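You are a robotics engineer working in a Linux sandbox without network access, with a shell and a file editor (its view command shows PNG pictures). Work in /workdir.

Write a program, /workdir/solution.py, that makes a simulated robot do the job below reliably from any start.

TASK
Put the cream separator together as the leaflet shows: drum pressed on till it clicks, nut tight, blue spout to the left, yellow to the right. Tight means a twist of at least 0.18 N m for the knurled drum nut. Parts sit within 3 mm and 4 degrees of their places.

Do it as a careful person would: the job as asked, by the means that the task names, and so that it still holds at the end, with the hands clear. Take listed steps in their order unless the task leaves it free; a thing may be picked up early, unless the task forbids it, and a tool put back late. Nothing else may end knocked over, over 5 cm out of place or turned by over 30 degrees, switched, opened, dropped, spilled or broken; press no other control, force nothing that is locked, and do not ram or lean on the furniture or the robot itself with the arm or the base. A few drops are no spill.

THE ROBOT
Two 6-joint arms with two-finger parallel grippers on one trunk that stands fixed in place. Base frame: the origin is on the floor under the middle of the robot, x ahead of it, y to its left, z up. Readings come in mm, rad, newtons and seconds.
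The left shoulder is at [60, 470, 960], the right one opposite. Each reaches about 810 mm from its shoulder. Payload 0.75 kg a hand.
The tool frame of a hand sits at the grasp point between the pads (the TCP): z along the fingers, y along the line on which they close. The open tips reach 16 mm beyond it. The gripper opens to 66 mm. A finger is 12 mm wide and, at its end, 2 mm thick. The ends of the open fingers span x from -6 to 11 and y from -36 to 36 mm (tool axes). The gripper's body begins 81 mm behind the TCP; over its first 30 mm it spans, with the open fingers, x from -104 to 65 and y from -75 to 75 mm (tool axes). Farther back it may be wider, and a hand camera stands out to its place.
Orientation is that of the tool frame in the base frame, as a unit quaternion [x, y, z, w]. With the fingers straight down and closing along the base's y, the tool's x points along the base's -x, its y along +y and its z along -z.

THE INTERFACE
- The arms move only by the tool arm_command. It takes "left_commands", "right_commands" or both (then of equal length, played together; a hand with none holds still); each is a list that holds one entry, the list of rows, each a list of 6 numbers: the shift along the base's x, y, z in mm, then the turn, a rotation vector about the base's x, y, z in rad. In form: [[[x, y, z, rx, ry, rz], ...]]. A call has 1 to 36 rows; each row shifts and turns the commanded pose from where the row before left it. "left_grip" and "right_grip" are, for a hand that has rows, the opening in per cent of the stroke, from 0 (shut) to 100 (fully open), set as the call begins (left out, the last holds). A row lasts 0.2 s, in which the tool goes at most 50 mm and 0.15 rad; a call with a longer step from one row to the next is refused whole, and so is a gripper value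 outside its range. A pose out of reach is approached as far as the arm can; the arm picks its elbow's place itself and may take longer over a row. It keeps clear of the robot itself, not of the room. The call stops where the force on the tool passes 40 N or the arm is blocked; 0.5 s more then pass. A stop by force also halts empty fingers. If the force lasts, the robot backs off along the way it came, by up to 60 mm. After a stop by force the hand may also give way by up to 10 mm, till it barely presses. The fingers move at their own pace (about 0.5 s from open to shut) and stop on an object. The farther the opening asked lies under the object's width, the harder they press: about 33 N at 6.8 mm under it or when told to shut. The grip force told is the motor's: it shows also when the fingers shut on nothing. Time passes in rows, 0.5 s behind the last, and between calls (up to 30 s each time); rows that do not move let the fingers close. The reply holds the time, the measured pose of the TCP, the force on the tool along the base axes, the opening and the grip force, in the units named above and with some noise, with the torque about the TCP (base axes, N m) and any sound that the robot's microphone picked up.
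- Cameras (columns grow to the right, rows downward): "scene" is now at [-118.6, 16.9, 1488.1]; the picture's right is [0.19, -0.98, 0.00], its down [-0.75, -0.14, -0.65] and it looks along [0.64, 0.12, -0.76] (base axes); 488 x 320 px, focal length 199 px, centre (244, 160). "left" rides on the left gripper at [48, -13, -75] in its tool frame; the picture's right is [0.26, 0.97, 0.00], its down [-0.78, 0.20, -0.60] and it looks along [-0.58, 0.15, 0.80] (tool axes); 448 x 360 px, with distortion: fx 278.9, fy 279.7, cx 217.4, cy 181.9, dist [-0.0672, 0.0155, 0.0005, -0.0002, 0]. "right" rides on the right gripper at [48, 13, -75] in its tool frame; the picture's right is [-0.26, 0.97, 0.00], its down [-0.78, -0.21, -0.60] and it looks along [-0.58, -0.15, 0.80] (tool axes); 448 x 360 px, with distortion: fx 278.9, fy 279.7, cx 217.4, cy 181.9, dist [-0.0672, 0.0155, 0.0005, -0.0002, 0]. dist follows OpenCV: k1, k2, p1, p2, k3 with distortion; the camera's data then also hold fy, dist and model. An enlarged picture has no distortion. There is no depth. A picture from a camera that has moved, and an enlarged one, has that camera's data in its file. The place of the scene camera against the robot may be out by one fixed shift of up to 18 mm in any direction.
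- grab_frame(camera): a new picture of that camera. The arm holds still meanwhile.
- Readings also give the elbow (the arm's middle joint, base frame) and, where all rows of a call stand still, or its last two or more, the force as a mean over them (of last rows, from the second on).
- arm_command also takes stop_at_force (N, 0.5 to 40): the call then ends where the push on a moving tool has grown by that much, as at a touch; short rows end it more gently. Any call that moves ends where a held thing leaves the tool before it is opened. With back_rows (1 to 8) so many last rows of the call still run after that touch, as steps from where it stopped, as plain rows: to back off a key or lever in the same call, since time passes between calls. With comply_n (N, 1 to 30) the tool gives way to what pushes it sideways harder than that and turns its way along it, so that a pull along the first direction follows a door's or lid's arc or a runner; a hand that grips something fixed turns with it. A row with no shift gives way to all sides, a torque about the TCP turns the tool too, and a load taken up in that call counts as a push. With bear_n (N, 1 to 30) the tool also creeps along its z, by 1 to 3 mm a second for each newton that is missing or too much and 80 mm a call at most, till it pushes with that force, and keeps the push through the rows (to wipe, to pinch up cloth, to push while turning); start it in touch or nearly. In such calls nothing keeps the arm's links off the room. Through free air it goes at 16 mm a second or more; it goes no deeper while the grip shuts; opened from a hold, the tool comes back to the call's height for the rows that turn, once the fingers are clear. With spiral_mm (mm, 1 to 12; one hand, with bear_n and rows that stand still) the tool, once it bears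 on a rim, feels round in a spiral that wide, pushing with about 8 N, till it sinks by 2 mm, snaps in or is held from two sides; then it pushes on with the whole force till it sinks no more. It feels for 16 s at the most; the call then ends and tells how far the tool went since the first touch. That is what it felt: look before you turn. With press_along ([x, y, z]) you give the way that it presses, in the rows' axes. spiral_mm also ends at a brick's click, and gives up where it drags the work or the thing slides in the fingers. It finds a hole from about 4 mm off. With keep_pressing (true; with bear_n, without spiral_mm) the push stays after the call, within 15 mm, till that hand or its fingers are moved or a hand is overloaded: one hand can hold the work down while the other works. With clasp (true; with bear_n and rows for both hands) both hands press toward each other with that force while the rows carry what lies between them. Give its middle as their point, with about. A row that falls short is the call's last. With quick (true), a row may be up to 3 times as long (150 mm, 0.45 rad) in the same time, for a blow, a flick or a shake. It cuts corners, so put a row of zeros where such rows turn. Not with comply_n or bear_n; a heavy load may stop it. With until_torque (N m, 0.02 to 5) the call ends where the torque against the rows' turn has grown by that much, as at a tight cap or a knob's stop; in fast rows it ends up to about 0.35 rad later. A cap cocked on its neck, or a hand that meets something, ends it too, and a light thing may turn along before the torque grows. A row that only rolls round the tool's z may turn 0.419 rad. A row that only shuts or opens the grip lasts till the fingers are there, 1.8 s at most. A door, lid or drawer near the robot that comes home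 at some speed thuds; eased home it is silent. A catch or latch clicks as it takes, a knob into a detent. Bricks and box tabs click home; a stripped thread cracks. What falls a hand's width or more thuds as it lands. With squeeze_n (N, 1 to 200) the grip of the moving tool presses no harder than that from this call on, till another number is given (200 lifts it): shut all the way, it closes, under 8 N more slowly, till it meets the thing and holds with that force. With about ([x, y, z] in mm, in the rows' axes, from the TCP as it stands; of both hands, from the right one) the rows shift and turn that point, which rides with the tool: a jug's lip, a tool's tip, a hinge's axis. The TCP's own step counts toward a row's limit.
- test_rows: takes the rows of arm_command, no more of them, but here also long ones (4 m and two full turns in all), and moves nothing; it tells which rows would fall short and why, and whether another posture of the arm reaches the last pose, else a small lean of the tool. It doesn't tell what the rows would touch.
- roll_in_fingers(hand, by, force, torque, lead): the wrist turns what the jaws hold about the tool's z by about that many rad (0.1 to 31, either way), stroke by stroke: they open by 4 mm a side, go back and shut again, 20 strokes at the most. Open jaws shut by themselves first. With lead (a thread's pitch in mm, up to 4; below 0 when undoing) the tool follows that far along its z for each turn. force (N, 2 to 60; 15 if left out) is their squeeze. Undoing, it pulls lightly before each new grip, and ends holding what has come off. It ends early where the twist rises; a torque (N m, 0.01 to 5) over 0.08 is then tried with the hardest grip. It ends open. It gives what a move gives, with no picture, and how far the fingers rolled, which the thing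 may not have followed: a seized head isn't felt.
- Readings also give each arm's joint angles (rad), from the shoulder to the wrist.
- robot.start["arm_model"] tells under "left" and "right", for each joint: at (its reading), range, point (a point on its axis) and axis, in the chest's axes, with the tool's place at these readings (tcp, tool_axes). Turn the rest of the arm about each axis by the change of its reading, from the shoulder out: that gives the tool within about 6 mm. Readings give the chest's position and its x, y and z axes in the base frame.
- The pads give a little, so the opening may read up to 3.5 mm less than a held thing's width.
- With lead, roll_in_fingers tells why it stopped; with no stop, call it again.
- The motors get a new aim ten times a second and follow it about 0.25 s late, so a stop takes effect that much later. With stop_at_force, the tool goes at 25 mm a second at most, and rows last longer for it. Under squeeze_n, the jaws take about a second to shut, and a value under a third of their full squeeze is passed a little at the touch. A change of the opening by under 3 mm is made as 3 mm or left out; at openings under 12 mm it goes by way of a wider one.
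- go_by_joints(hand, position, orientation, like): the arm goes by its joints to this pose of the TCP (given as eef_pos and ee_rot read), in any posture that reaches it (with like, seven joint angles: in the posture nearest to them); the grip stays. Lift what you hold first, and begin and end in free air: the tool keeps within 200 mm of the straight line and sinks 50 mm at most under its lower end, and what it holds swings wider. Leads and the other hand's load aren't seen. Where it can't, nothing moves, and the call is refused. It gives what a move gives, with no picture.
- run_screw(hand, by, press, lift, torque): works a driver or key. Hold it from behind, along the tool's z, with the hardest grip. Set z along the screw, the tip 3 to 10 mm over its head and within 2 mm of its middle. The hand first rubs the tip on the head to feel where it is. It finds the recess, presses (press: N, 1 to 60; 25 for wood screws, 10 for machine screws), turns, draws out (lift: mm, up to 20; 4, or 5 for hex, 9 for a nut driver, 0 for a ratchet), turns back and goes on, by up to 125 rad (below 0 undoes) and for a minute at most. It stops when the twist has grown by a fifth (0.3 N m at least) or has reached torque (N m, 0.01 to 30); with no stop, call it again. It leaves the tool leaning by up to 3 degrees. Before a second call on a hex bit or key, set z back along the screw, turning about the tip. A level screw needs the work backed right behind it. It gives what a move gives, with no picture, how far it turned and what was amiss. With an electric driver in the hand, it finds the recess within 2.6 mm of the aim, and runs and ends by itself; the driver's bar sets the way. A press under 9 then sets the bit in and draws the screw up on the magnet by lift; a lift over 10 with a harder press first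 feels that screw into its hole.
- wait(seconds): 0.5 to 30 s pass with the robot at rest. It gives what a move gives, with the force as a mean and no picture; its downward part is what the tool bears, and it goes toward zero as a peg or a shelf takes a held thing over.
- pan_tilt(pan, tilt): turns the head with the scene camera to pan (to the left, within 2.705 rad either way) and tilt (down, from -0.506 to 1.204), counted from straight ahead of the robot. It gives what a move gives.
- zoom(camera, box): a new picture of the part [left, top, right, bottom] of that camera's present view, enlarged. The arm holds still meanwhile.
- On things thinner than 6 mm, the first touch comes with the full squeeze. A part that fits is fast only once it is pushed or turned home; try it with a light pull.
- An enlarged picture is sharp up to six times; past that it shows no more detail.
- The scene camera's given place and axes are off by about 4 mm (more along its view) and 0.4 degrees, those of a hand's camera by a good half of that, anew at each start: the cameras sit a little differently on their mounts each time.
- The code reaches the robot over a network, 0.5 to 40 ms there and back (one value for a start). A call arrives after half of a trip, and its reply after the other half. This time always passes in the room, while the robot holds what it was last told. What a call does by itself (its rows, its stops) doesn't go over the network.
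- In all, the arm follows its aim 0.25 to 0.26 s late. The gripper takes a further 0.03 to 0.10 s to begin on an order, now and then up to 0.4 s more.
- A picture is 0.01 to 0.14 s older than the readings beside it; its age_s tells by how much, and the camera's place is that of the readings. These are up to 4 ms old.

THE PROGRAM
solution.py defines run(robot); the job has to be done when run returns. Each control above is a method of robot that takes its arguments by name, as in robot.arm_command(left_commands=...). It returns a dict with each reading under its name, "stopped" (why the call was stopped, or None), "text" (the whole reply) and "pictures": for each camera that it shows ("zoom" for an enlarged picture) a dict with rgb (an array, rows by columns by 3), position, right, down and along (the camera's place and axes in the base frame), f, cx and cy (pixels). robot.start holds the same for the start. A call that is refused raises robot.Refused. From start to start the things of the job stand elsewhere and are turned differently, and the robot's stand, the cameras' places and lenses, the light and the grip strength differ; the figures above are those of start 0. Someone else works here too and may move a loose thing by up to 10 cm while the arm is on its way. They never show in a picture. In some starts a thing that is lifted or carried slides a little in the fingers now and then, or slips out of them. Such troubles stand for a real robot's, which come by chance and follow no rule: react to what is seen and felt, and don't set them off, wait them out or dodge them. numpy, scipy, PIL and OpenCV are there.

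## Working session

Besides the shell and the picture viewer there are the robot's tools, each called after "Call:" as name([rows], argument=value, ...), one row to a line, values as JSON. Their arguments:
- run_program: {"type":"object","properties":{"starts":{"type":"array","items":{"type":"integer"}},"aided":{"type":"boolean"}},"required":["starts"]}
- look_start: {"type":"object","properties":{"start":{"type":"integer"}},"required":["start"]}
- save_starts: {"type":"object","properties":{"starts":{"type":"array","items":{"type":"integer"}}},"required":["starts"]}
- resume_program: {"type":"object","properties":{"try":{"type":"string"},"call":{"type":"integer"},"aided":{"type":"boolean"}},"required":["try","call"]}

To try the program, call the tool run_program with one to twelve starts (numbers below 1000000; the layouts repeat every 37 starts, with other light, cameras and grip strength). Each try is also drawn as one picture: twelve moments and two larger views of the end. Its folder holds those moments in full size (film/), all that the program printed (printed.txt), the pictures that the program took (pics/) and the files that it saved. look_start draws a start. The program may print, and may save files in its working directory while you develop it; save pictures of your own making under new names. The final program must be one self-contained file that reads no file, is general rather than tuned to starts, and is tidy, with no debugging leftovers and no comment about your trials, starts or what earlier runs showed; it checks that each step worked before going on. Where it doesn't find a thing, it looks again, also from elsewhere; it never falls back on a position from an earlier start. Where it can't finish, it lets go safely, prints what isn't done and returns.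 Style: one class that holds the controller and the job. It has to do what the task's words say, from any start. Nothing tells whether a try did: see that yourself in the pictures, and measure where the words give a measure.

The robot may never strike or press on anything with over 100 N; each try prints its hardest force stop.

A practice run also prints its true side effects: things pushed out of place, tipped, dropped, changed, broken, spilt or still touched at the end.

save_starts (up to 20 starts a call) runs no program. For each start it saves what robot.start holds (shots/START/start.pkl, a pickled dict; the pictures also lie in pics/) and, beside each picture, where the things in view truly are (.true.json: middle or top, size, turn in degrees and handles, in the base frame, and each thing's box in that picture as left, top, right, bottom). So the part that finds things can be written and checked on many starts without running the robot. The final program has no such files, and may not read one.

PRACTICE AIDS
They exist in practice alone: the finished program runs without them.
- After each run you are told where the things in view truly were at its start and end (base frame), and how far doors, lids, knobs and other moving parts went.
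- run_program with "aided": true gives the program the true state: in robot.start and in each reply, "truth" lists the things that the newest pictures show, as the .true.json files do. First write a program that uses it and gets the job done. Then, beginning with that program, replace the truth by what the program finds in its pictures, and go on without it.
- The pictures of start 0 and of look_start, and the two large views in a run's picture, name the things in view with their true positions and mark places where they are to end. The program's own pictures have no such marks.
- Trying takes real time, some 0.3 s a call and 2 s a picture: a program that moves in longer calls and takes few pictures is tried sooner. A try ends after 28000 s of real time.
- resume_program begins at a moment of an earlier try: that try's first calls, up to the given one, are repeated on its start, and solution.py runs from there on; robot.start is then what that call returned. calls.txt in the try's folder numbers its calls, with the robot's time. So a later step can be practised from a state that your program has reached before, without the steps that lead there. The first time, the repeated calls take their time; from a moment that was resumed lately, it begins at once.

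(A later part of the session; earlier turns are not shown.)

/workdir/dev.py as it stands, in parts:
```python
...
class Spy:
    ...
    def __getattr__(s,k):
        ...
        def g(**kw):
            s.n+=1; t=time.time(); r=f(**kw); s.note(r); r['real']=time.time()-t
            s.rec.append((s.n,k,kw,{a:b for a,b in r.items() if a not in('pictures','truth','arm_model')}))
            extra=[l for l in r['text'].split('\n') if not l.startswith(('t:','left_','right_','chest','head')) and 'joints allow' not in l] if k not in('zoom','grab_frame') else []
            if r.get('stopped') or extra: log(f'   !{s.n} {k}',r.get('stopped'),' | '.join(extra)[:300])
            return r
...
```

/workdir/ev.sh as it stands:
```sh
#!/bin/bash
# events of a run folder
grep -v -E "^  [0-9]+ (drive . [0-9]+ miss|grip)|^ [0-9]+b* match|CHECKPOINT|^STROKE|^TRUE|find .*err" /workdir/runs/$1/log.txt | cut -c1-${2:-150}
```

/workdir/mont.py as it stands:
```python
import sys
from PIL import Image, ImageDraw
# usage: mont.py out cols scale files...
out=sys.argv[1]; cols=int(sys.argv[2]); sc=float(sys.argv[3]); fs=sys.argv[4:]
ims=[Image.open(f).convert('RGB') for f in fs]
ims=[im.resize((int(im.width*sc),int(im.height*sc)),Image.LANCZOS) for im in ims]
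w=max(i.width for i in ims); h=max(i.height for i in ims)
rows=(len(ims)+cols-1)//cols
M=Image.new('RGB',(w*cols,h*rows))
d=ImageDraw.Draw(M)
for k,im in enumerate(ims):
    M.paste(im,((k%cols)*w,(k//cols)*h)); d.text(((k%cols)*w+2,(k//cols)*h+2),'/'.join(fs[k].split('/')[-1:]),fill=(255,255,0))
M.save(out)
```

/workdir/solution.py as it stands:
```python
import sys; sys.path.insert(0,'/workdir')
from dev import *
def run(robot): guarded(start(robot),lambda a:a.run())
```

```bash
cd /workdir && sed -i "s/and 'joints allow' not in l\]/and 'joints allow' not in l and not l.startswith('stops so far')]/" dev.py && sed -i 's/|find .\*err"/|find .*err|None stops so far"/' ev.sh && grep -n "" runs/038_start58/log.txt | awk -F: '$1>=1' | sed -n '/TRANSFER nut/,/^[0-9]*:STROKE.*rel 315/p' | cut -d: -f2- | cut -c1-200
```

```text
TRANSFER nut True [0.31 0.21 0.65 0.  ]
TRUE nut [ -0.   0. 173.] yaw -36.0 tilt 0 foot [173. 185.] motor [514.0, -25.0, 820.0] -90.0
CHECKPOINT tighten call 253
  254 drive l 3 miss [0.5 -2.4 -1.1|-0.2 -0.0 -0.2] F [4 0 3] w65.7 
  255 drive r 3 miss [-1.4 1.3 0.8|0.3 -0.2 0.5] F [3 0 2] w46.4 
  256 drive l 3 miss [2.4 0.5 1.7|-0.1 -0.5 0.1] F [-8  5  0] w65.7 
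 0257 match motor q0.63 L:mot63/172,cov39 (0.0 0.0 0.0 tilt -0.0 -0.0) err[ 0.  -0.   0.2] tt0
  258 drive l 3 miss [1.0 2.0 2.8|-0.2 -0.5 0.2] F [1 0 1] w65.7 
  259 drive l 1 miss [0.5 2.1 -0.2|0.0 -0.2 0.0] F [-7  4  0] w65.7 
  260 drive l 1 miss [0.1 1.6 -0.2|0.1 -0.2 0.0] F [-6  4  0] w65.7 
  261 drive l 1 miss [-0.1 0.7 0.6|-0.2 0.1 0.2] F [-6  4  1] w65.7 
  262 drive l 2 miss [-1.2 1.6 1.9|-0.4 0.6 0.2] F [ 4  0 11] w66.1 {'push': 7.333333333333333, 'learn': False}
  263 drive l 1 miss [-1.1 1.6 1.5|-0.4 0.8 0.3] F [-2  3 20] w65.7 {'push': 22.0, 'learn': False}
  264 drive r 3 miss [0.7 1.1 -0.6|0.3 -0.2 -0.3] F [-4 -2  1] w46.4 
 0265 match nut q0.68 R:dru28,nut68/124 (0.5 -0.3 173.1 tilt 0.5 -0.2) err[ 0.6 -0.3  0.1] tt0
  266 drive r 6 miss [-0.2 -1.5 -1.0|0.1 -0.3 -0.4] F [-5 -4  0] w46.4 
  267 drive r 5 miss [-0.7 -0.8 0.4|0.1 0.3 -0.5] F [-6 -4 -1] w46.4 
  268 drive r 7 miss [1.2 -0.2 -1.4|-0.0 -0.1 -0.0] F [ 7  3 -2] w46.4 
  269 drive r 12 miss [-1.3 -1.7 0.1|-0.3 -0.2 0.2] F [-10  -5  -1] w46.4 
 0270 match nut q0.55 R:mot32,cha48,flo48,nut55/109 (0.6 -0.1 173.4 tilt 0.4 -0.2) err[ 0.7 -0.2  0.4] tt0
  271 drive r 1 miss [0.2 -0.7 0.2|-0.1 -0.0 0.0] F [-9 -6 -1] w46.4 
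  272 grip r 0 -> 28.5 f7.8
  273 drive r 17 miss [-2.5 -1.9 -10.5|-0.7 0.9 -0.9] F [-3 -4  1] w27.7 {'push': 2, 'learn': False}
  274 grip r 46 -> 46.0 f0.1
STROKE (0, 17, 8) 0.07 h173.4 rel 339 z936 motor [514.0, -25.0] -90 helper [-5  4 20] [  4.8  40.  130.3]
  275 drive r 18 miss [-1.3 -0.3 -1.2|-0.3 0.1 -0.5] F [-10  -7  -1] w46.0 
 0276 match nut q0.54 R:mot27,flo46,dru42,nut54/111 (0.7 -0.1 173.1 tilt 0.4 -0.1) err[ 0.8 -0.1  1.1] tt0
  277 drive r 1 miss [-0.1 -1.1 -0.7|-0.1 0.2 -0.2] F [-2 -2  1] w46.0 
  278 drive r 1 miss [-1.3 -1.6 -1.3|-0.2 0.4 0.1] F [-10  -6   0] w46.0 
  279 drive r 1 miss [0.5 -1.1 -1.2|-0.1 0.0 -0.1] F [-11  -7  -1] w46.0 
  280 drive r 1 miss [0.5 -1.0 -1.3|-0.1 0.0 -0.1] F [-2 -2  1] w46.0 
  281 grip r 0 -> 28.1 f8.6
  282 drive r 17 miss [2.9 -0.1 -10.4|-0.3 0.7 -1.1] F [4 2 0] w27.7 {'push': 2, 'learn': False}
  283 grip r 46 -> 45.6 f0.1
STROKE (0, 17, 8) 0.12 h173.1 rel 262 z936 motor [514.0, -25.0] -90 helper [-4  3 20] [  5.2  39.8 130.3]
  284 drive r 18 miss [-2.3 0.4 -1.5|-0.1 0.2 -0.2] F [-11  -6  -1] w45.6 
 0285 match nut q0.57 R:mot34,flo49,dru40,nut57/113 (0.8 -0.1 172.9 tilt 0.4 -0.1) err[ 0.9 -0.1  0.9] tt0
  286 drive r 1 miss [-0.7 -0.3 -0.7|-0.1 0.1 -0.3] F [-2  0  1] w45.6 
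  287 grip r 0 -> 28.5 f9.1
  288 drive r 17 miss [3.2 -0.1 -10.2|-0.2 0.7 -1.5] F [2 0 0] w27.4 {'push': 2, 'learn': False}
  289 grip r 46 -> 45.6 f0.0
STROKE (0, 17, 8) 0.12 h172.9 rel 203 z936 motor [514.0, -25.0] -90 helper [-1  3 20] [  5.4  39.6 130.3]
  290 drive r 18 miss [-2.1 -1.8 -3.8|-0.6 0.6 -0.1] F [-10  -6   0] w45.6 
 0291 match nut q0.69 R:mot33,flo48,dru33,cov45,nut69/109 (0.8 -0.1 172.8 tilt 0.4 -0.1) err[ 0.9 -0.1  0.8] tt0
  292 drive r 1 miss [-1.8 -1.2 -4.8|-0.4 0.7 0.1] F [-10  -6   0] w45.6 
  293 drive r 1 miss [0.1 0.4 0.4|0.0 0.1 0.5] F [-11  -6  -1] w45.6 
  294 grip r 0 -> 28.5 f8.0
  295 drive r 17 miss [3.8 -0.2 -9.9|-0.1 0.7 -1.5] F [4 2 0] w27.4 {'push': 2, 'learn': False}
  296 grip r 46 -> 46.4 f0.1
STROKE (0, 17, 8) 0.16 h172.8 rel 145 z935 motor [514.0, -25.0] -90 helper [-5  4 19] [  5.3  39.2 130.3]
  297 drive r 18 miss [-0.4 -1.1 -1.2|-0.2 0.4 0.0] F [-10  -6  -1] w46.4 
 0298 match nut q0.57 R:mot37,flo44,dru38,nut57/109 (0.9 -0.1 172.4 tilt 0.5 -0.0) err[ 0.9 -0.1  1.4] tt0
  299 drive r 1 miss [0.6 -0.5 2.8|0.2 -0.3 0.1] F [-3 -2 -1] w46.4 
  300 drive r 1 miss [1.2 -0.4 -1.5|0.0 0.1 -0.3] F [3 2 2] w46.4 
  301 drive r 1 miss [-0.2 -0.6 -1.4|-0.0 0.3 -0.1] F [ 8  4 -2] w46.4 
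  302 grip r 0 -> 28.5 f8.1
  303 drive r 17 miss [4.0 -0.1 -9.6|0.0 0.3 -1.7] F [4 2 0] w27.0 {'push': 2, 'learn': False}
  304 grip r 46 -> 46.0 f0.0
STROKE (0, 17, 8) 0.04 h172.4 rel 109 z935 motor [514.0, -26.0] -90 helper [-2  2 20] [  5.4  38.7 130. ]
  305 drive r 18 miss [-1.0 0.8 -1.6|0.0 0.2 0.1] F [-11  -6  -1] w46.0 
 0306 match nut q0.56 R:mot37,flo45,dru38,nut56/113 (0.9 -0.1 172.4 tilt 0.5 -0.0) err[ 0.9 -0.1  1.4] tt0
  307 drive r 1 miss [-0.6 0.8 -0.8|-0.1 0.2 0.2] F [-3 -2 -1] w46.0 
  308 grip r 0 -> 28.5 f8.5
  309 drive r 17 miss [4.2 -0.5 -9.3|0.1 0.4 -1.5] F [ 3  1 -3] w27.4 {'push': 2, 'learn': False}
  310 grip r 46 -> 46.4 f0.1
STROKE (0, 17, 8) 0.09 h172.4 rel 54 z935 motor [514.0, -26.0] -90 helper [-1  3 20] [  5.6  38.7 130. ]
  311 drive r 18 miss [-2.2 -0.2 -2.0|-0.1 0.0 0.1] F [-11  -6  -1] w46.4 
 0312 match nut q0.55 R:mot36,flo49,dru40,nut55/111 (0.9 -0.2 172.1 tilt 0.5 -0.0) err[ 1.  -0.2  1.1] tt0
  313 drive r 1 miss [-2.1 -0.4 -1.8|-0.1 0.1 0.2] F [-11  -6  -1] w46.4 
  314 drive r 1 miss [-1.4 -0.1 -1.3|-0.0 0.1 0.2] F [-10  -6  -1] w46.4 
  315 drive r 1 miss [-0.9 0.0 -1.4|-0.0 -0.0 -0.0] F [-4 -2  0] w46.4 
  316 grip r 0 -> 28.5 f7.8
   !317 arm_command stopped in row 9 (right hand): the held thing left the tool; the commanded pose is now the measured one stopped in row 9 (right hand): the held thing left the tool; the commanded p
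  317 drive r 17 FAILED miss [6.7 4.3 -10.4|0.8 1.6 40.2] F [-1  0 -3] w25.5 {'push': 2, 'learn': False}
  318 grip r 46 -> 46.4 f0.1
STROKE (0, 17, 8) None h172.1 rel 27 z935 motor [514.0, -26.0] -90 helper [-4  2  0] [  5.3  38.8 130.6]
  319 drive r 1 miss [0.4 -1.4 -3.6|0.0 0.1 -0.1] F [ 7  4 -2] w46.4 
  320 drive r 6 miss [-0.1 1.6 -2.8|0.3 0.2 0.3] F [ 5  5 -2] w46.4 
  321 drive l 6 miss [1.0 0.0 -2.2|0.0 0.1 0.1] F [3 0 2] w65.7 
  322 drive r 3 miss [-0.0 2.9 0.5|-0.4 -0.1 0.0] F [ 3 -1  2] w46.4 
 0329 match nut q0.85 S:nut85/56 (0.7 -0.1 171.3 tilt 0.4 0.0) err[ 0.7 -0.   0.3] tt0
  330 drive l 3 miss [1.3 1.5 -2.0|0.3 0.2 0.2] F [-8  5  1] w65.7 
 0331 match motor q0.60 L:mot60/182,cov33 (0.0 0.0 0.0 tilt -0.0 -0.0) err[ 0.  -0.   0.2] tt0
  332 drive l 3 miss [2.7 -0.2 0.8|0.0 0.1 0.3] F [ 1 -1  2] w65.7 
  333 drive l 1 miss [1.0 -1.5 0.3|-0.0 -0.0 0.1] F [ 9 -4 -1] w65.7 
  334 drive l 1 miss [-0.7 -0.5 -2.5|0.2 0.2 -0.2] F [ 9 -7 -2] w65.7 
  335 drive l 1 miss [-1.2 -0.2 -1.9|0.2 0.2 -0.2] F [ 1 -2 -2] w65.7 
  336 drive l 2 miss [-2.2 1.5 2.2|-0.2 0.9 0.0] F [-8  5 11] w66.1 {'push': 7.333333333333333, 'learn': False}
  337 drive l 1 miss [-1.7 1.1 1.7|-0.3 1.1 0.0] F [-9  8 21] w66.1 {'push': 22.0, 'learn': False}
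  338 drive r 3 miss [0.5 -2.2 -0.6|-0.2 0.2 0.0] F [-5 -4  0] w46.4 
 0339 match nut q0.66 R:mot47,bow45,dru30,cov49,nut66/127 (0.7 -0.1 171.1 tilt 0.4 0.1) err[ 0.8 -0.1  0.1] tt0
  340 drive r 6 miss [1.1 -1.7 -1.6|-0.2 -0.0 0.1] F [-4 -5  0] w46.4 
  341 drive r 4 miss [-1.1 0.4 0.3|0.1 0.1 -0.0] F [-6 -4  0] w46.4 
  342 drive r 7 miss [1.8 -0.9 -0.1|0.3 -0.4 0.4] F [ 6  3 -1] w46.4 
  343 drive r 12 miss [-1.4 0.4 -1.8|-0.2 0.0 0.1] F [-10  -7  -1] w46.4 
 0344 match nut q0.53 R:mot37,flo41,dru43,nut53/113 (0.7 -0.1 171.6 tilt 0.4 0.2) err[ 0.8 -0.1  0.6] tt0
  345 drive r 1 miss [-0.0 0.5 -1.1|-0.3 -0.0 0.1] F [ 3  2 -1] w46.4 
  346 grip r 0 -> 28.1 f6.4
  347 drive r 16 miss [-2.1 -2.1 -8.8|-0.0 0.7 0.2] F [ 0 -2 -1] w27.7 {'push': 2, 'learn': False}
  348 grip r 46 -> 46.0 f0.1
STROKE (0, 16, 8) 0.08 h171.6 rel 315 z934 motor [514.0, -26.0] -90 helper [-3  5 22] [  4.2  39.5 130.4]
```

```bash
cd /workdir && grep -v "stops so far: 1, the hardest at 40 N$" runs/038_start61/log.txt | sed -n '/^  32[0-9] /,/^  36[0-9] /p' | cut -c1-200 | head -50; grep STROKE runs/038_start61/log.txt | cut -c1-140
```

```text
  320 grip l 0 -> 28.5 f9.4
  321 drive l 16 miss [0.5 3.4 -9.2|1.6 0.5 0.7] F [-9  5  0] w27.8 {'push': 2, 'learn': False}
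  322 grip l 46 -> 45.9 f0.0
STROKE (0, 16, 8) 0.02 h170.4 rel 209 z934 motor [515.0, 25.0] -90 helper [ 0  0 18] [  4.  -40.5 128.1]
  323 drive l 17 miss [0.6 0.2 0.6|-0.1 -0.2 -0.0] F [-3  5  0] w45.9 
 0324 match nut q0.71 L:dru23,nut71/109 (0.4 0.4 170.1 tilt 0.4 -0.2) err[0.4 0.3 0.1] tt0
  325 grip l 0 -> 28.3 f8.5
  326 drive l 16 miss [0.5 3.3 -8.4|1.6 0.7 0.7] F [-10   4   0] w27.8 {'push': 2, 'learn': False}
  327 grip l 46 -> 45.9 f0.2
STROKE (0, 16, 8) 0.05 h170.1 rel 149 z934 motor [515.0, 25.0] -90 helper [ 0  0 18] [  4.  -40.5 128. ]
  328 drive l 17 miss [0.8 1.4 0.0|-0.0 0.1 -0.0] F [-4  6  1] w45.9 
 0329 match nut q0.69 L:dru25,nut69/109 (0.4 0.3 169.9 tilt 0.4 -0.2) err[ 0.4  0.3 -0.1] tt0
  330 drive l 1 miss [1.0 1.4 0.2|-0.1 -0.0 0.3] F [-4  6  1] w45.9 
  331 drive l 1 miss [0.1 -0.5 -0.5|0.1 0.2 0.2] F [-4  5  0] w45.9 
  332 grip l 0 -> 28.5 f8.7
   !333 arm_command stopped in row 6 (left hand): the force on the tool passed its limit at 40 N (the readings are from after the stop); the commanded pose is now the measured one stops so far: 1, the
  333 drive l 16 FAILED miss [-5.3 -1.1 -6.9|1.7 -2.1 60.4] F [-1  2  1] w28.2 {'push': 2, 'learn': False}
  334 grip l 46 -> 46.1 f0.1
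STROKE (0, 16, 8) None h169.9 rel 145 z934 motor [514.0, 25.0] -90 helper [-2 -1  0] [  3.7 -40.3 128.2]
  335 drive l 5 miss [-0.5 0.1 -4.0|0.4 -0.6 -0.2] F [-6  2  1] w46.1 
  336 drive l 6 miss [-0.6 -2.0 -3.5|0.5 -0.4 -0.4] F [ 5 -5  0] w46.1 
  337 drive l 3 miss [-1.5 1.5 -1.9|-0.1 0.1 -0.4] F [2 0 1] w46.1 
  338 drive r 6 miss [1.4 -0.8 -3.1|0.1 -0.1 0.1] F [ 2 -1  2] w65.8 
 0345 match nut q0.88 S:nut88/66 (0.6 0.1 169.7 tilt 0.4 -0.2) err[ 0.7  0.  -0.3] tt0
  346 drive r 3 miss [0.1 -1.3 -1.3|-0.3 -0.0 0.1] F [-5 -3  0] w65.8 
 0347 match motor q0.53 R:mot53/163,flo28 (0.0 0.0 0.0 tilt -0.0 -0.0) err[ 0.  -0.   0.2] tt0
  348 drive r 3 miss [0.1 -0.3 0.2|-0.0 -0.1 -0.0] F [2 1 2] w65.8 
  349 drive r 2 miss [-0.3 -1.1 -1.0|-0.2 0.3 0.2] F [ 0 -1  9] w65.6 {'push': 7.333333333333333, 'learn': False}
  350 drive r 1 miss [-0.0 -1.2 -1.1|-0.0 0.4 0.2] F [ 5  2 20] w65.6 {'push': 22.0, 'learn': False}
  351 drive l 3 miss [-0.5 -0.9 -2.7|0.3 -0.1 0.0] F [-4  3  0] w46.1 
 0352 match nut q0.67 L:mot49,dru42,nut67/128 (0.5 0.0 169.8 tilt 0.3 -0.2) err[ 0.5  0.  -0.2] tt0
  353 drive l 6 miss [0.1 0.5 -0.9|0.4 -0.2 -0.1] F [-6  4  1] w46.1 
  354 drive l 4 miss [0.9 -0.5 -1.3|0.2 0.1 -0.1] F [ 6 -4 -2] w46.1 
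  355 drive l 7 miss [-2.3 -1.9 1.6|-0.1 -0.3 -0.3] F [-6  3 -1] w46.1 
  356 drive l 12 miss [1.1 1.9 -1.1|0.1 0.4 0.6] F [-3  5  0] w46.1 
 0357 match nut q0.72 L:dru31,nut72/130 (0.5 -0.0 169.7 tilt 0.3 -0.2) err[ 0.5 -0.1 -0.3] tt0
  358 drive l 1 miss [0.8 1.4 -0.4|0.1 0.3 0.5] F [ 2 -3 -2] w46.1 
  359 drive l 1 miss [0.9 0.7 0.4|-0.0 -0.1 0.3] F [ 3 -5 -2] w46.1 
  360 drive l 1 miss [0.6 0.0 0.5|-0.1 -0.1 0.2] F [ 2 -1  0] w46.1 
STROKE (0, 16, 8) 0.07 h172.8 rel 328 z936 motor [515.0, 25.0] -90 helper [ 0  0 18] [  4.1 -40.8 128.2]
STROKE (0, 16, 8) 0.07 h172.4 rel 268 z936 motor [515.0, 25.0] -90 helper [ 1  0 18] [  4.1 -40.8 128.1]
STROKE (0, 16, 8) 0.06 h172.1 rel 209 z936 motor [515.0, 25.0] -90 helper [ 0 -1 18] [  3.9 -40.7 128.1]
STROKE (0, 16, 8) 0.06 h172.0 rel 148 z935 motor [515.0, 25.0] -90 helper [ 1 -1 18] [  4.1 -40.5 128.1]
STROKE (0, 16, 8) 0.04 h171.6 rel 89 z935 motor [515.0, 25.0] -90 helper [ 1  0 18] [  4.  -40.6 128.1]
STROKE (0, 16, 8) 0.08 h171.3 rel 29 z935 motor [515.0, 25.0] -90 helper [ 1  0 19] [  4.  -40.5 128.1]
STROKE (0, 16, 8) 0.03 h171.0 rel 328 z935 motor [515.0, 25.0] -90 helper [ 1  0 18] [  3.9 -40.6 128.1]
STROKE (0, 16, 8) 0.04 h170.6 rel 268 z934 motor [515.0, 25.0] -90 helper [ 0  0 18] [  4.1 -40.4 128.1]
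STROKE (0, 16, 8) 0.02 h170.4 rel 209 z934 motor [515.0, 25.0] -90 helper [ 0  0 18] [  4.  -40.5 128.1]
STROKE (0, 16, 8) 0.05 h170.1 rel 149 z934 motor [515.0, 25.0] -90 helper [ 0  0 18] [  4.  -40.5 128. ]
STROKE (0, 16, 8) None h169.9 rel 145 z934 motor [514.0, 25.0] -90 helper [-2 -1  0] [  3.7 -40.3 128.2]
STROKE (0, 16, 8) 0.02 h169.7 rel 58 z933 motor [514.0, 25.0] -90 helper [ 1  0 19] [  4.4 -40.4 127.9]
STROKE (0, 16, 8) 0.05 h169.3 rel 357 z933 motor [514.0, 25.0] -90 helper [ 1 -1 19] [  4.5 -40.4 127.9]
STROKE (0, 16, 8) 0.04 h169.0 rel 297 z933 motor [514.0, 25.0] -90 helper [ 0 -1 18] [  4.2 -40.3 127.9]
STROKE (0, 16, 8) 0.05 h168.7 rel 237 z932 motor [514.0, 25.0] -90 helper [ 1  0 19] [  4.4 -40.4 127.8]
STROKE (0, 16, 8) 0.04 h168.4 rel 177 z932 motor [514.0, 25.0] -90 helper [ 0 -1 19] [  4.5 -40.3 127.8]
STROKE (0, 16, 8) 0.07 h168.1 rel 117 z932 motor [514.0, 25.0] -90 helper [ 1  0 19] [  4.5 -40.3 127.8]
STROKE (0, 16, 8) 0.07 h167.8 rel 27 z931 motor [514.0, 25.0] -90 helper [ 0 -1 19] [  4.4 -40.2 127.8]
STROKE (0, 16, 8) 0.04 h167.4 rel 328 z931 motor [514.0, 25.0] -90 helper [ 1 -1 19] [  4.4 -40.3 127.8]
STROKE (0, 16, 8) 0.09 h167.0 rel 267 z931 motor [514.0, 25.0] -90 helper [ 0  0 18] [  4.6 -40.1 127.8]
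STROKE (0, 16, 8) 0.04 h166.8 rel 207 z930 motor [514.0, 25.0] -90 helper [ 0 -1 18] [  4.6 -39.9 127.8]
STROKE (0, 16, 8) 0.07 h166.5 rel 147 z930 motor [514.0, 25.0] -90 helper [ 1  0 19] [  4.3 -40.3 127.8]
STROKE (0, 16, 8) 0.05 h166.1 rel 87 z930 motor [514.0, 25.0] -90 helper [ 0 -1 18] [  4.4 -40.2 127.8]
STROKE (0, 16, 8) 0.05 h165.9 rel 26 z930 motor [514.0, 25.0] -90 helper [ 0  0 18] [  4.3 -40.  127.8]
STROKE (0, 16, 8) 0.1 h165.5 rel 297 z929 motor [514.0, 25.0] -90 helper [ 1 -1 20] [  4.4 -40.1 127.7]
STROKE (0, 16, 8) 0.1 h165.2 rel 237 z929 motor [514.0, 25.0] -90 helper [ 1 -2 18] [  4.3 -40.1 127.7]
STROKE (0, 16, 8) 0.09 h164.8 rel 148 z928 motor [514.0, 25.0] -90 helper [ 1 -1 19] [  4.5 -39.8 127.8]
STROKE (0, 16, 8) 0.07 h164.4 rel 87 z928 motor [514.0, 25.0] -90 helper [ 0  0 18] [  4.4 -39.9 127.8]
STROKE (0, 16, 8) 0.05 h164.0 rel 27 z928 motor [514.0, 25.0] -90 helper [ 1  0 19] [  4.6 -39.8 127.8]
STROKE (0, 16, 8) 0.07 h163.7 rel 327 z928 motor [514.0, 25.0] -90 helper [ 1 -1 18] [  4.7 -39.8 127.8]
STROKE (0, 16, 8) 0.01 h163.5 rel 266 z927 motor [514.0, 25.0] -90 helper [ 0  0 18] [  4.5 -39.9 127.8]
STROKE (0, 16, 8) 0.06 h163.2 rel 177 z927 motor [514.0, 25.0] -90 helper [-1  0 19] [  4.6 -39.9 127.8]
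STROKE (5, 11, 200) 0.13 h162.9 rel 144 z927 motor [514.0, 25.0] -90 helper [ 1 -1 19] [  4.7 -39.4 127.8]
STROKE (0, 16, 8) 0.06 h162.5 rel 58 z926 motor [514.0, 25.0] -90 helper [ 0 -1 19] [  4.8 -39.5 127.8]
STROKE (5, 11, 200) 0.27 h162.2 rel 39 z926 motor [514.0, 25.0] -90 helper [ 0  0 19] [  4.9 -39.3 127.8]
STROKE (5, 11, 200) 0.3 h162.1 rel 38 z926 motor [514.0, 25.0] -90 helper [ 0  0 18] [  4.9 -39.2 127.7]
```

```bash
cd /workdir; for r in 026_start0 029_start34 032_start39 032_start57 035_start51 035_start53 035_start54 035_start62 038_start49 038_start56 038_start61 038_start58; do echo "== $r $(grep -c STROKE runs/$r/log.txt) strokes, None: $(grep -c 'STROKE.*None' runs/$r/log.txt)"; grep -B2 "^STROKE (0" runs/$r/log.txt | grep drive | sed 's/.*miss \[\([^|]*\)|.*F \(\[[^]]*\]\) w\([0-9.]*\).*/\1/' | awk '{printf "%s ", $3}'; echo; done
```

```text
== 026_start0 0 strokes, None: 0

== 029_start34 28 strokes, None: 0
-6.5 -7.3 -6.3 -6.1 -7.8 -8.7 -8.0 -7.4 -7.0 -6.4 -5.8 -5.0 -4.0 -3.8 -2.9 -2.7 -5.0 -3.9 -3.0 -3.6 
== 032_start39 38 strokes, None: 0
-7.1 -8.5 -9.2 -9.7 -9.5 -8.1 -9.2 -10.5 -10.6 -10.1 -10.2 -10.5 -9.1 -9.8 -8.0 -9.1 -9.3 -8.7 -8.4 -8.5 -8.0 -7.4 -7.2 -7.0 -6.8 -6.7 -6.3 -6.2 -6.3 -5.3 -5.4 -5.2 -4.7 -4.5 -3.9 
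== 032_start57 87 strokes, None: 0
-4.4 -10.7 -7.0 -10.4 -8.3 -10.4 -10.2 -10.1 -10.3 -8.8 -6.5 -9.3 -9.4 -7.4 -9.0 -6.8 -8.5 -8.5 -3.8 -5.0 -7.5 -5.2 -5.6 -6.7 -6.5 -6.3 -6.0 -6.0 -5.5 -4.7 -5.1 -4.5 -4.5 -4.1 -3.8 -3.8 -3.7 -3.5 -2.7 -2.5 -2.0 -1.8 -1.6 -1.4 -1.6 -1.5 -1.4 -0.8 -1.4 -0.9 -0.8 -1.8 -1.2 -1.4 -1.6 -1.3 -1.9 -1.4 -1.6 -1.4 -1.4 -1.3 -1.7 -1.3 -1.4 -1.5 -1.1 -0.8 
== 035_start51 33 strokes, None: 0
-11.2 -8.1 -9.4 -11.1 -9.5 -10.2 -9.6 -9.6 -9.0 -8.7 -9.4 -8.2 -8.0 -8.0 -7.3 -6.9 -6.1 -5.9 -5.9 -5.7 -5.3 -5.1 -4.6 -4.0 -3.6 -3.1 -3.1 -3.0 -2.5 -1.5 
== 035_start53 39 strokes, None: 0
-3.8 -4.2 -3.9 -2.8 -3.2 -3.3 -2.6 -3.6 -3.7 -3.3 -2.4 -3.9 -3.0 -2.4 -2.4 -1.8 -3.4 -2.7 -2.6 -4.3 -4.2 -4.3 -3.4 -4.9 -3.5 -3.7 -2.9 -3.9 -3.3 -3.3 -3.0 -2.7 -2.2 -2.0 -1.7 
== 035_start54 29 strokes, None: 0
-6.1 -3.7 -4.7 -5.8 -4.4 -4.1 -3.1 -2.3 -3.3 -4.7 -3.6 -3.6 -4.3 -4.4 -4.3 -4.1 -4.3 -3.7 -4.2 -3.6 -2.9 -2.4 -1.5 -1.0 
== 035_start62 37 strokes, None: 1
-7.8 -12.0 -12.3 -9.2 -9.9 -8.8 -8.9 -9.1 -8.6 -8.8 -9.9 -10.4 -10.2 -9.8 -8.8 -8.8 -8.3 -9.0 -8.6 2.1 -2.0 -7.7 -3.6 -0.1 -6.7 -6.4 -6.0 -5.5 -5.5 -5.2 -4.8 -4.1 -4.2 -3.8 
== 038_start49 29 strokes, None: 0
-8.1 -11.0 -10.7 -9.9 -9.3 -9.3 -9.4 -8.5 -4.4 -7.8 -7.0 -7.2 -6.5 -6.6 -6.3 -6.3 -5.8 -5.1 -5.0 -4.8 -4.3 -4.1 -3.7 -3.4 -2.7 -2.3 -2.0 
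== 038_start56 67 strokes, None: 0
-3.1 -3.3 -3.5 -2.8 -3.0 -3.9 -3.7 -4.1 -3.5 -2.7 -2.9 -3.0 -3.3 -3.0 -2.3 -1.9 -2.2 -3.6 -2.6 -3.4 -3.7 -2.1 -2.7 -3.2 -3.1 -2.6 -2.3 -2.8 -2.7 -2.8 -3.3 -2.9 -1.7 -1.2 -1.5 -2.4 -2.2 -1.9 -1.6 -1.4 -1.3 -1.6 -1.7 -1.4 -1.4 -1.7 -1.1 -1.3 -1.1 -1.2 
== 038_start61 36 strokes, None: 1
-7.8 -9.3 -10.0 -9.3 -10.0 -8.8 -8.1 -8.9 -9.2 -8.4 
== 038_start58 42 strokes, None: 2
-10.5 -10.4 -10.2 -9.9 -9.6 -9.3 -10.4 -8.8 -5.6 -7.6 -7.8 -6.5 -6.5 -7.3 -7.2 -5.7 -6.3 -5.9 -5.6 -5.1 -4.4 -4.3 -3.8 -3.4 -2.9 -2.6 -2.2 -1.6 -1.4 -1.4 -1.2 -1.2 -0.8 -1.0 -1.3 -0.6 -0.6 -0.7 -0.8 -0.6 -0.9 
```

```bash
cd /workdir && grep STROKE runs/038_start56/log.txt | cut -c1-125 | awk 'NR<=4 || NR>=28'; grep STROKE runs/038_start49/log.txt | cut -c1-125 | tail -5; python mont.py v/m.png 2 1 runs/038_start58/ov/0344_right.jpg $(ls runs/038_start58/ov/05[56]*_right.jpg | head -1)
```

```text
STROKE (0, 14, 8) 0.03 h173.3 rel 155 z936 motor [565.0, 75.0] -90 helper [ 1  0 19] [-10.7 -40.2 129.3]
STROKE (0, 14, 8) 0.05 h173.1 rel 95 z936 motor [565.0, 75.0] -90 helper [ 2 -1 19] [-10.6 -40.2 129.3]
STROKE (0, 14, 8) 0.04 h172.9 rel 35 z936 motor [565.0, 75.0] -90 helper [ 1  0 18] [-10.5 -40.1 129.3]
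STROKE (0, 14, 8) 0.05 h172.5 rel 335 z936 motor [565.0, 75.0] -90 helper [ 2  0 18] [-10.6 -40.3 129.3]
STROKE (0, 14, 8) 0.09 h165.3 rel 335 z929 motor [564.0, 76.0] -90 helper [ 0 -1 18] [-10.6 -39.9 128.9]
STROKE (0, 14, 8) 0.09 h165.0 rel 275 z928 motor [564.0, 76.0] -90 helper [ 0 -2 18] [-10.6 -40.  128.9]
STROKE (0, 14, 8) 0.14 h164.8 rel 215 z928 motor [564.0, 76.0] -90 helper [-1 -2 18] [-10.4 -40.  129.1]
STROKE (0, 14, 8) 0.06 h164.5 rel 155 z928 motor [564.0, 76.0] -90 helper [-1 -2 19] [-10.4 -40.  129.1]
STROKE (0, 14, 8) 0.12 h164.2 rel 95 z927 motor [564.0, 76.0] -90 helper [-1 -1 19] [-10.4 -40.  129. ]
STROKE (0, 14, 8) 0.09 h164.0 rel 35 z927 motor [564.0, 76.0] -90 helper [ 0 -1 19] [-10.4 -40.  129. ]
STROKE (0, 14, 8) 0.07 h163.7 rel 335 z927 motor [564.0, 76.0] -90 helper [ 0 -1 18] [-10.5 -40.  129. ]
STROKE (0, 14, 8) 0.05 h163.5 rel 275 z926 motor [564.0, 76.0] -90 helper [ 0 -1 18] [-10.4 -39.7 129. ]
STROKE (0, 14, 8) 0.07 h163.2 rel 215 z926 motor [564.0, 76.0] -90 helper [ 0 -1 18] [-10.5 -39.8 129. ]
STROKE (4, 10, 200) 0.29 h162.9 rel 201 z926 motor [564.0, 76.0] -90 helper [ 0  0 18] [-10.4 -39.7 129. ]
STROKE (4, 10, 200) 0.14 h162.8 rel 197 z926 motor [564.0, 76.0] -90 helper [ 0 -1 18] [-10.4 -39.7 129. ]
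STROKE (0, 14, 8) 0.17 h162.7 rel 197 z926 motor [564.0, 76.0] -90 helper [ 0 -1 18] [-10.4 -39.7 129. ]
STROKE (4, 10, 200) 0.16 h162.8 rel 196 z926 motor [564.0, 76.0] -90 helper [ 0  0 19] [-10.5 -39.5 129. ]
STROKE (0, 14, 8) 0.15 h162.6 rel 196 z926 motor [564.0, 76.0] -90 helper [ 1 -1 18] [-10.5 -39.6 129. ]
STROKE (4, 10, 200) 0.13 h162.8 rel 196 z926 motor [564.0, 76.0] -90 helper [ 0  0 18] [-10.5 -39.7 129. ]
STROKE (0, 14, 8) 0.14 h162.6 rel 196 z926 motor [564.0, 76.0] -90 helper [ 0 -1 18] [-10.6 -39.7 129. ]
STROKE (4, 10, 200) 0.19 h162.8 rel 196 z926 motor [564.0, 76.0] -90 helper [ 1 -1 18] [-10.6 -39.7 129. ]
STROKE (0, 14, 8) 0.11 h162.6 rel 196 z926 motor [564.0, 76.0] -90 helper [ 0 -1 18] [-10.6 -39.8 129. ]
STROKE (4, 10, 200) 0.16 h162.8 rel 196 z926 motor [564.0, 76.0] -90 helper [ 0  0 18] [-10.6 -39.6 129. ]
STROKE (0, 14, 8) 0.14 h162.7 rel 196 z926 motor [564.0, 76.0] -90 helper [ 0 -1 18] [-10.6 -39.7 129. ]
STROKE (4, 10, 200) 0.18 h162.8 rel 196 z926 motor [564.0, 76.0] -90 helper [ 0 -1 18] [-10.7 -39.4 129. ]
STROKE (0, 14, 8) 0.13 h162.6 rel 196 z926 motor [564.0, 76.0] -90 helper [-1  0 18] [-10.8 -39.5 129. ]
STROKE (4, 10, 200) 0.16 h162.8 rel 196 z926 motor [564.0, 76.0] -90 helper [ 0 -1 19] [-10.8 -39.4 129. ]
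STROKE (0, 14, 8) 0.17 h162.6 rel 196 z926 motor [564.0, 76.0] -90 helper [ 0 -1 18] [-10.8 -39.3 129.2]
STROKE (4, 10, 200) 0.12 h162.7 rel 196 z926 motor [564.0, 76.0] -90 helper [ 0 -2 19] [-10.8 -39.  129.1]
STROKE (0, 14, 8) 0.08 h162.6 rel 196 z926 motor [564.0, 76.0] -90 helper [-1 -1 19] [-10.8 -39.1 129.1]
STROKE (4, 10, 200) 0.17 h162.7 rel 196 z926 motor [564.0, 76.0] -90 helper [ 0 -1 19] [-10.9 -39.  129.1]
STROKE (0, 14, 8) 0.21 h162.7 rel 196 z926 motor [564.0, 76.0] -90 helper [-1 -2 18] [-10.9 -39.1 129.1]
STROKE (4, 10, 200) 0.14 h162.7 rel 196 z926 motor [564.0, 76.0] -90 helper [ 0  0 18] [-10.9 -39.  129.1]
STROKE (0, 14, 8) 0.18 h162.6 rel 196 z926 motor [564.0, 76.0] -90 helper [ 0 -1 18] [-10.9 -39.1 129.1]
STROKE (4, 10, 200) 0.16 h162.7 rel 196 z926 motor [564.0, 76.0] -90 helper [ 1  0 18] [-11.  -38.9 129.1]
STROKE (0, 14, 8) 0.14 h162.7 rel 196 z926 motor [564.0, 76.0] -90 helper [ 0  0 18] [-11.  -39.  129.1]
STROKE (4, 10, 200) 0.16 h162.7 rel 196 z926 motor [564.0, 76.0] -90 helper [ 0  0 18] [-11.  -38.9 129.1]
STROKE (0, 14, 8) 0.1 h162.6 rel 196 z926 motor [564.0, 76.0] -90 helper [ 0 -1 18] [-11.  -38.9 129.1]
STROKE (4, 10, 200) 0.19 h162.7 rel 196 z926 motor [564.0, 76.0] -90 helper [ 0 -1 18] [-11.  -38.9 129.1]
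STROKE (0, 14, 8) 0.08 h162.6 rel 196 z926 motor [564.0, 76.0] -90 helper [ 1 -1 18] [-11.  -38.9 129.1]
STROKE (4, 10, 200) 0.17 h162.8 rel 196 z926 motor [564.0, 76.0] -90 helper [ 1  0 18] [-11.2 -38.8 129.1]
STROKE (0, 15, 8) 0.17 h162.8 rel 196 z926 motor [564.0, 77.0] -90 helper [-1 -3 20] [-11.2 -39.9 129. ]
STROKE (4, 10, 200) 0.31 h162.8 rel 196 z926 motor [564.0, 77.0] -90 helper [ 1 -1 20] [-11.2 -39.7 129. ]
STROKE (4, 10, 200) 0.31 h162.8 rel 196 z926 motor [564.0, 77.0] -90 helper [ 0 -1 19] [-11.4 -39.7 129. ]
STROKE (0, 16, 8) 0.09 h163.8 rel 75 z927 motor [514.0, -26.0] -90 helper [ 0  1 20] [  5.9  41.5 130.2]
STROKE (0, 16, 8) 0.09 h163.4 rel 348 z926 motor [514.0, -26.0] -90 helper [ 0  0 19] [  5.9  41.4 130.2]
STROKE (0, 16, 8) 0.15 h163.0 rel 321 z926 motor [514.0, -26.0] -90 helper [ 0  1 19] [  5.7  41.3 130.2]
STROKE (5, 11, 200) 0.49 h162.6 rel 317 z926 motor [514.0, -26.0] -90 helper [ 1  0 18] [  5.5  41.4 130.2]
STROKE (5, 11, 200) 0.45 h162.6 rel 317 z926 motor [514.0, -26.0] -90 helper [ 0  0 20] [  5.4  41.4 130.2]
```

View /workdir/v/m.png

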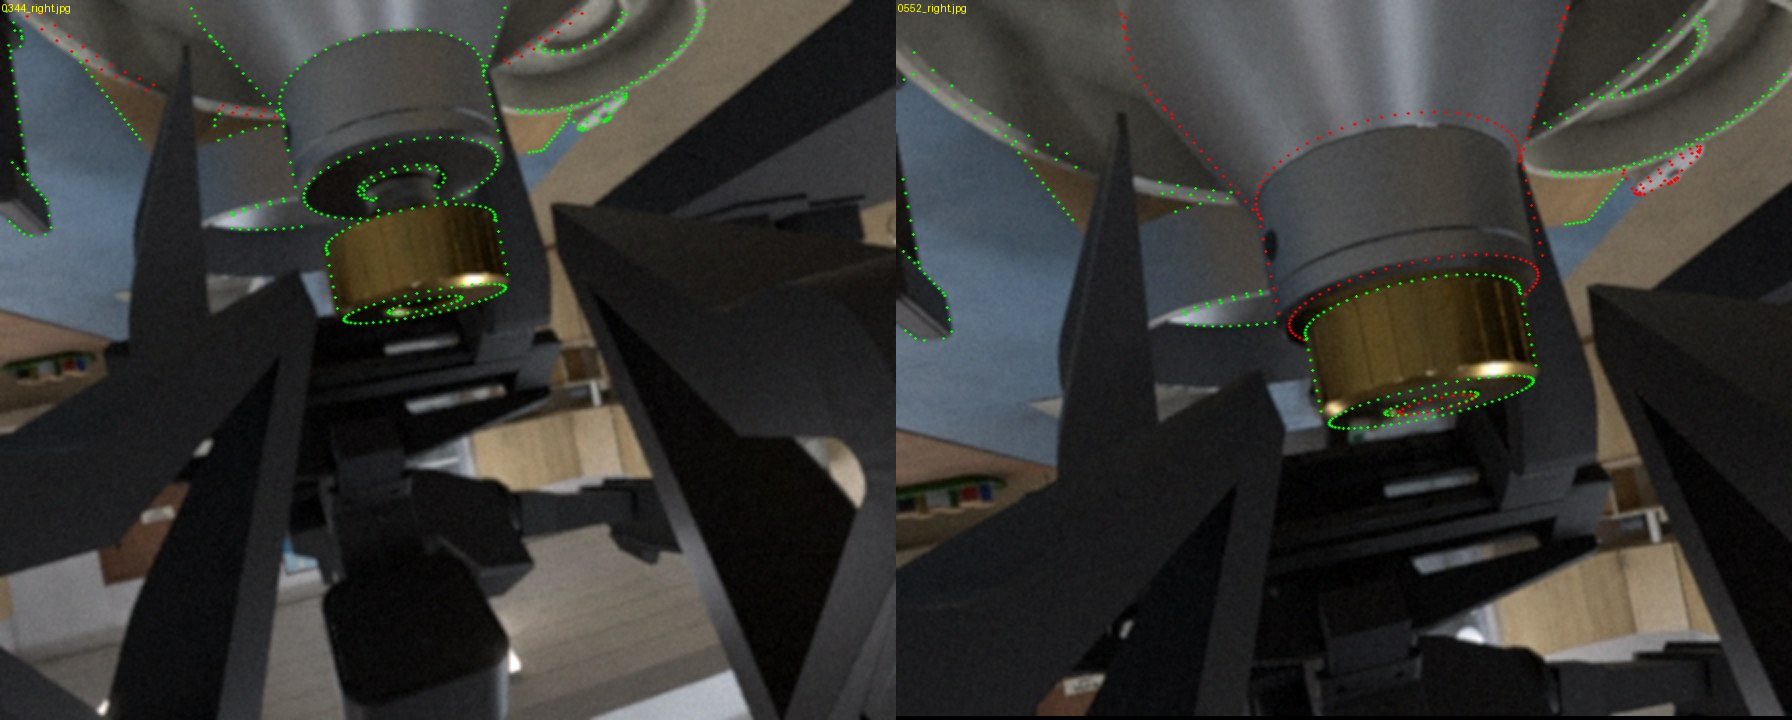

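```bash
cd /workdir && grep -B7 "^STROKE (4, 10" runs/038_start56/log.txt | grep -v "^--" | cut -c1-150 | awk 'NR<=26 || NR>124'
```

```text
  448 drive l 11 miss [1.5 -0.6 -0.0|-0.2 -0.4 -0.0] F [ 7 -3 -3] w45.8 
 0449 match nut q0.72 L:mot35,nut72/98 (0.3 -0.4 162.9 tilt 0.3 -0.1) err[ 0.3 -0.4  0.8] tt0
  450 drive l 1 miss [0.9 -0.2 0.7|-0.2 -0.5 0.1] F [ 3 -1 -3] w45.8 
  451 drive l 1 miss [0.2 0.1 0.2|0.1 -0.3 -0.0] F [-2  1  0] w45.8 
  452 grip l 0 -> 27.8 f33.1
  453 drive l 6 miss [-0.9 3.2 -0.1|0.0 0.1 0.3] F [-6  2  2] w27.3 {'push': 2, 'learn': False}
  454 grip l 46 -> 46.3 f0.0
STROKE (4, 10, 200) 0.29 h162.9 rel 201 z926 motor [564.0, 76.0] -90 helper [ 0  0 18] [-10.4 -39.7 129. ]
  455 drive l 7 miss [0.4 0.1 0.2|-0.2 -0.3 -0.2] F [ 7 -2 -3] w46.3 
 0456 match nut q0.78 L:mot35,nut78/98 (0.3 -0.4 162.8 tilt 0.3 -0.1) err[ 0.4 -0.4  0.8] tt0
  457 grip l 0 -> 27.2 f32.8
  458 drive l 6 miss [-0.9 3.6 -0.1|-0.1 -0.1 0.2] F [-6  3  3] w27.6 {'push': 2, 'learn': False}
  459 grip l 46 -> 45.6 f0.1
STROKE (4, 10, 200) 0.14 h162.8 rel 197 z926 motor [564.0, 76.0] -90 helper [ 0 -1 18] [-10.4 -39.7 129. ]
  464 grip l 46 -> 45.5 f0.0
STROKE (0, 14, 8) 0.17 h162.7 rel 197 z926 motor [564.0, 76.0] -90 helper [ 0 -1 18] [-10.4 -39.7 129. ]
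  465 drive l 11 miss [0.1 -0.2 0.8|-0.1 -0.2 0.1] F [ 6 -4 -2] w45.5 
 0466 match nut q0.74 L:mot37,nut74/98 (0.4 -0.4 162.8 tilt 0.2 -0.1) err[ 0.4 -0.4  0.8] tt0
  467 grip l 0 -> 27.6 f33.5
  468 drive l 6 miss [-1.1 3.1 -0.5|0.3 -0.2 0.6] F [-4  2  3] w27.7 {'push': 2, 'learn': False}
  469 grip l 46 -> 45.8 f0.0
STROKE (4, 10, 200) 0.16 h162.8 rel 196 z926 motor [564.0, 76.0] -90 helper [ 0  0 19] [-10.5 -39.5 129. ]
  474 grip l 46 -> 45.6 f0.1
STROKE (0, 14, 8) 0.15 h162.6 rel 196 z926 motor [564.0, 76.0] -90 helper [ 1 -1 18] [-10.5 -39.6 129. ]
  475 drive l 11 miss [0.2 -0.3 -0.6|-0.1 -0.2 0.0] F [ 6 -3 -3] w45.6 
 0476 match nut q0.77 L:mot40,nut77/98 (0.5 -0.4 162.8 tilt 0.2 -0.0) err[ 0.5 -0.4  0.8] tt0
  664 grip l 46 -> 45.9 f0.0
STROKE (4, 10, 200) 0.31 h162.8 rel 196 z926 motor [564.0, 77.0] -90 helper [ 1 -1 20] [-11.2 -39.7 129. ]
  665 drive l 7 miss [0.8 0.3 0.1|0.1 0.0 -0.0] F [ 6 -2 -2] w45.9 
 0666 match nut q0.68 L:mot30,nut68/98 (0.2 -0.2 162.8 tilt 0.2 -0.1) err[ 0.2 -0.2  0.8] tt0
  667 grip l 0 -> 27.9 f33.0
  668 drive l 6 miss [-1.4 3.1 -0.3|-0.1 -0.5 0.5] F [-6  2  4] w27.9 {'push': 2, 'learn': False}
  669 grip l 46 -> 45.9 f0.0
STROKE (4, 10, 200) 0.31 h162.8 rel 196 z926 motor [564.0, 77.0] -90 helper [ 0 -1 19] [-11.4 -39.7 129. ]
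```

```bash
cd /workdir && for r in 029_start34 032_start39 032_start42 032_start57 035_start51 035_start53 035_start54 035_start62 038_start49 038_start56 038_start61; do echo "$r: $(grep '^STROKE.*200)' runs/$r/log.txt | awk '{printf "%s(%s,%s) ", $5,$6,$8}' | cut -c1-420)"; done
```

```text
029_start34: False((0.2,163.1) True((5.3,162.4) False((7.0,162.6) False((6.5,162.4) False((15.7,163.8) False((14.6,162.7) False((14.5,162.5) False((14.5,161.6) 
032_start39: 0.04(h163.1,255) 0.43(h162.8,165) 0.48(h162.8,164) 
032_start42: 0.1(h162.9,25) 0.08(h162.6,320) 0.08(h162.6,320) 0.32(h162.5,320) 0.3(h162.5,319) 
032_start57: 0.1(h162.6,150) 0.17(h162.6,149) -0.15(h162.7,147) 0.23(h163.0,147) 0.16(h162.6,147) -0.01(h163.0,147) 0.15(h163.1,147) 0.15(h162.9,147) 0.08(h163.0,147) 0.11(h163.0,146) 0.12(h163.0,146) 0.2(h163.0,146) 0.23(h162.9,146) -0.02(h163.0,146) 0.17(h162.9,146) 0.14(h162.8,146) 0.15(h162.9,146) 0.47(h162.8,146) 0.34(h162.8,146) 
035_start51: 0.12(h162.6,41) 0.35(h162.2,316) 0.29(h162.2,316) 
035_start53: 0.15(h163.0,126) 0.13(h162.5,36) 0.37(h162.2,340) 0.41(h162.3,339) 
035_start54: 0.11(h163.5,200) 0.1(h162.9,81) 0.13(h162.2,321) 0.47(h162.1,298) 0.46(h162.1,298) 
035_start62: 0.41(h163.0,8) 0.49(h162.9,5) 
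038_start49: 0.49(h162.6,317) 0.45(h162.6,317) 
038_start56: 0.29(h162.9,201) 0.14(h162.8,197) 0.16(h162.8,196) 0.13(h162.8,196) 0.19(h162.8,196) 0.16(h162.8,196) 0.18(h162.8,196) 0.16(h162.8,196) 0.12(h162.7,196) 0.17(h162.7,196) 0.14(h162.7,196) 0.16(h162.7,196) 0.16(h162.7,196) 0.19(h162.7,196) 0.17(h162.8,196) 0.31(h162.8,196) 0.31(h162.8,196) 
038_start61: 0.13(h162.9,144) 0.27(h162.2,39) 0.3(h162.1,38) 
```

```bash
cd /workdir && ls old; grep -l "until_torque" runs/*/log.txt runs/*/solution.py old/* old/*/* 2>/dev/null | tr '\n' ' '; for r in 030_start9 031_start5; do echo "== $r"; grep -E "STROKE|until|torque" runs/$r/log.txt | cut -c1-260 | tail -22; done
```

```text
arm0.py
arm1.py
cams0.pkl
carve.py
fr.py
fr2.py
fr3.py
hull.npy
src_035
src_036
src_2004
src_2100
tab.py
runs/022_start0/log.txt runs/023_start0/log.txt runs/027_start1/log.txt runs/027_start2/log.txt runs/027_start22/log.txt runs/027_start3/log.txt runs/028_start22/log.txt runs/029_start22/log.txt runs/029_start34/log.txt runs/029_start5/log.txt runs/029_start9/log.txt runs/030_start9/log.txt runs/022_start0/solution.py runs/023_start0/solution.py runs/028_start22/solution.py == 030_start9
  480 drive r 18 miss [-4.2 0.6 -1.0|-0.1 0.4 0.7] F [-4 -4  5] w28.1 {'push': 2, 'learn': False, 'until_torque': 0.24}
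STROKE (0, 18, 8) False h162.4 rel 135 z926 motor [523.0, -41.0] -102 helper [0 0 0] [  6.2  44.1 134.1]
  485 drive r 18 miss [-2.9 0.8 -0.9|0.3 0.2 0.8] F [-3 -4  4] w28.1 {'push': 2, 'learn': False, 'until_torque': 0.24}
STROKE (0, 18, 8) False h162.5 rel 135 z926 motor [523.0, -41.0] -102 helper [-2  0  0] [  6.3  44.4 133.8]
  490 drive r 18 miss [-3.3 0.6 -0.9|-0.0 0.3 0.7] F [-4 -5  5] w28.1 {'push': 2, 'learn': False, 'until_torque': 0.24}
STROKE (0, 18, 8) False h162.6 rel 135 z926 motor [523.0, -41.0] -102 helper [0 0 0] [  6.3  44.5 133.7]
  496 drive r 4 miss [1.3 1.9 -0.1|0.3 -0.1 0.4] F [7 4 4] w27.2 {'push': 2, 'learn': False, 'until_torque': 0.24}
STROKE (7, 11, 200) False h162.4 rel 135 z926 motor [523.0, -41.0] -102 helper [0 0 0] [  6.4  44.7 133.7]
  501 drive r 4 miss [1.6 2.0 -0.6|0.3 -0.1 0.3] F [3 2 5] w27.2 {'push': 2, 'learn': False, 'until_torque': 0.24}
STROKE (7, 11, 200) False h162.3 rel 135 z926 motor [523.0, -41.0] -102 helper [0 0 0] [  6.6  45.  133.7]
  508 drive r 4 miss [1.2 1.4 -1.8|0.1 0.1 0.4] F [3 2 5] w27.3 {'push': 2, 'learn': False, 'until_torque': 0.24}
STROKE (7, 11, 200) False h162.4 rel 135 z926 motor [523.0, -41.0] -102 helper [0 0 0] [  6.7  45.1 133.7]
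  513 drive r 4 miss [1.2 2.5 -0.8|0.3 -0.1 0.2] F [5 2 4] w27.2 {'push': 2, 'learn': False, 'until_torque': 0.24}
STROKE (7, 11, 200) False h162.4 rel 135 z926 motor [523.0, -41.0] -102 helper [0 0 2] [  6.4  45.7 133.7]
   !518 arm_command stopped in row 9 (right hand): the torque grew by the amount asked; the commanded pose is now the measured one stopped in row 9 (right hand): the torque grew by the amount asked; the commanded pose is now the measured one
  518 drive r 8 FAILED miss [1.4 2.5 -0.8|0.7 0.3 3.3] F [0 0 2] w27.3 {'push': 2, 'learn': False, 'until_torque': 0.24}
STROKE (5, 13, 200) True h162.4 rel 135 z926 motor [523.0, -41.0] -102 helper [-3  2  0] [  6.3  45.8 133.6]
   !526 arm_command stopped in row 9 (right hand): the torque grew by the amount asked; the commanded pose is now the measured one stopped in row 9 (right hand): the torque grew by the amount asked; the commanded pose is now the measured one
  526 drive r 8 FAILED miss [1.4 2.1 -1.1|0.9 0.4 3.9] F [-1 -1  1] w27.3 {'push': 2, 'learn': False, 'until_torque': 0.24}
STROKE (5, 13, 200) True h162.5 rel 133 z926 motor [523.0, -41.0] -102 helper [-2  1  1] [  6.6  45.7 134. ]
  532 drive r 1 miss [1.0 1.5 -2.6|0.3 0.2 -0.0] F [5 3 4] w28.4 {'push': 2, 'learn': False, 'until_torque': 0.24}
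STROKE (9, 10, 8) False h162.5 rel 133 z926 motor [523.0, -41.0] -102 helper [-1  0  0] [  6.9  45.4 134.1]
== 031_start5
```

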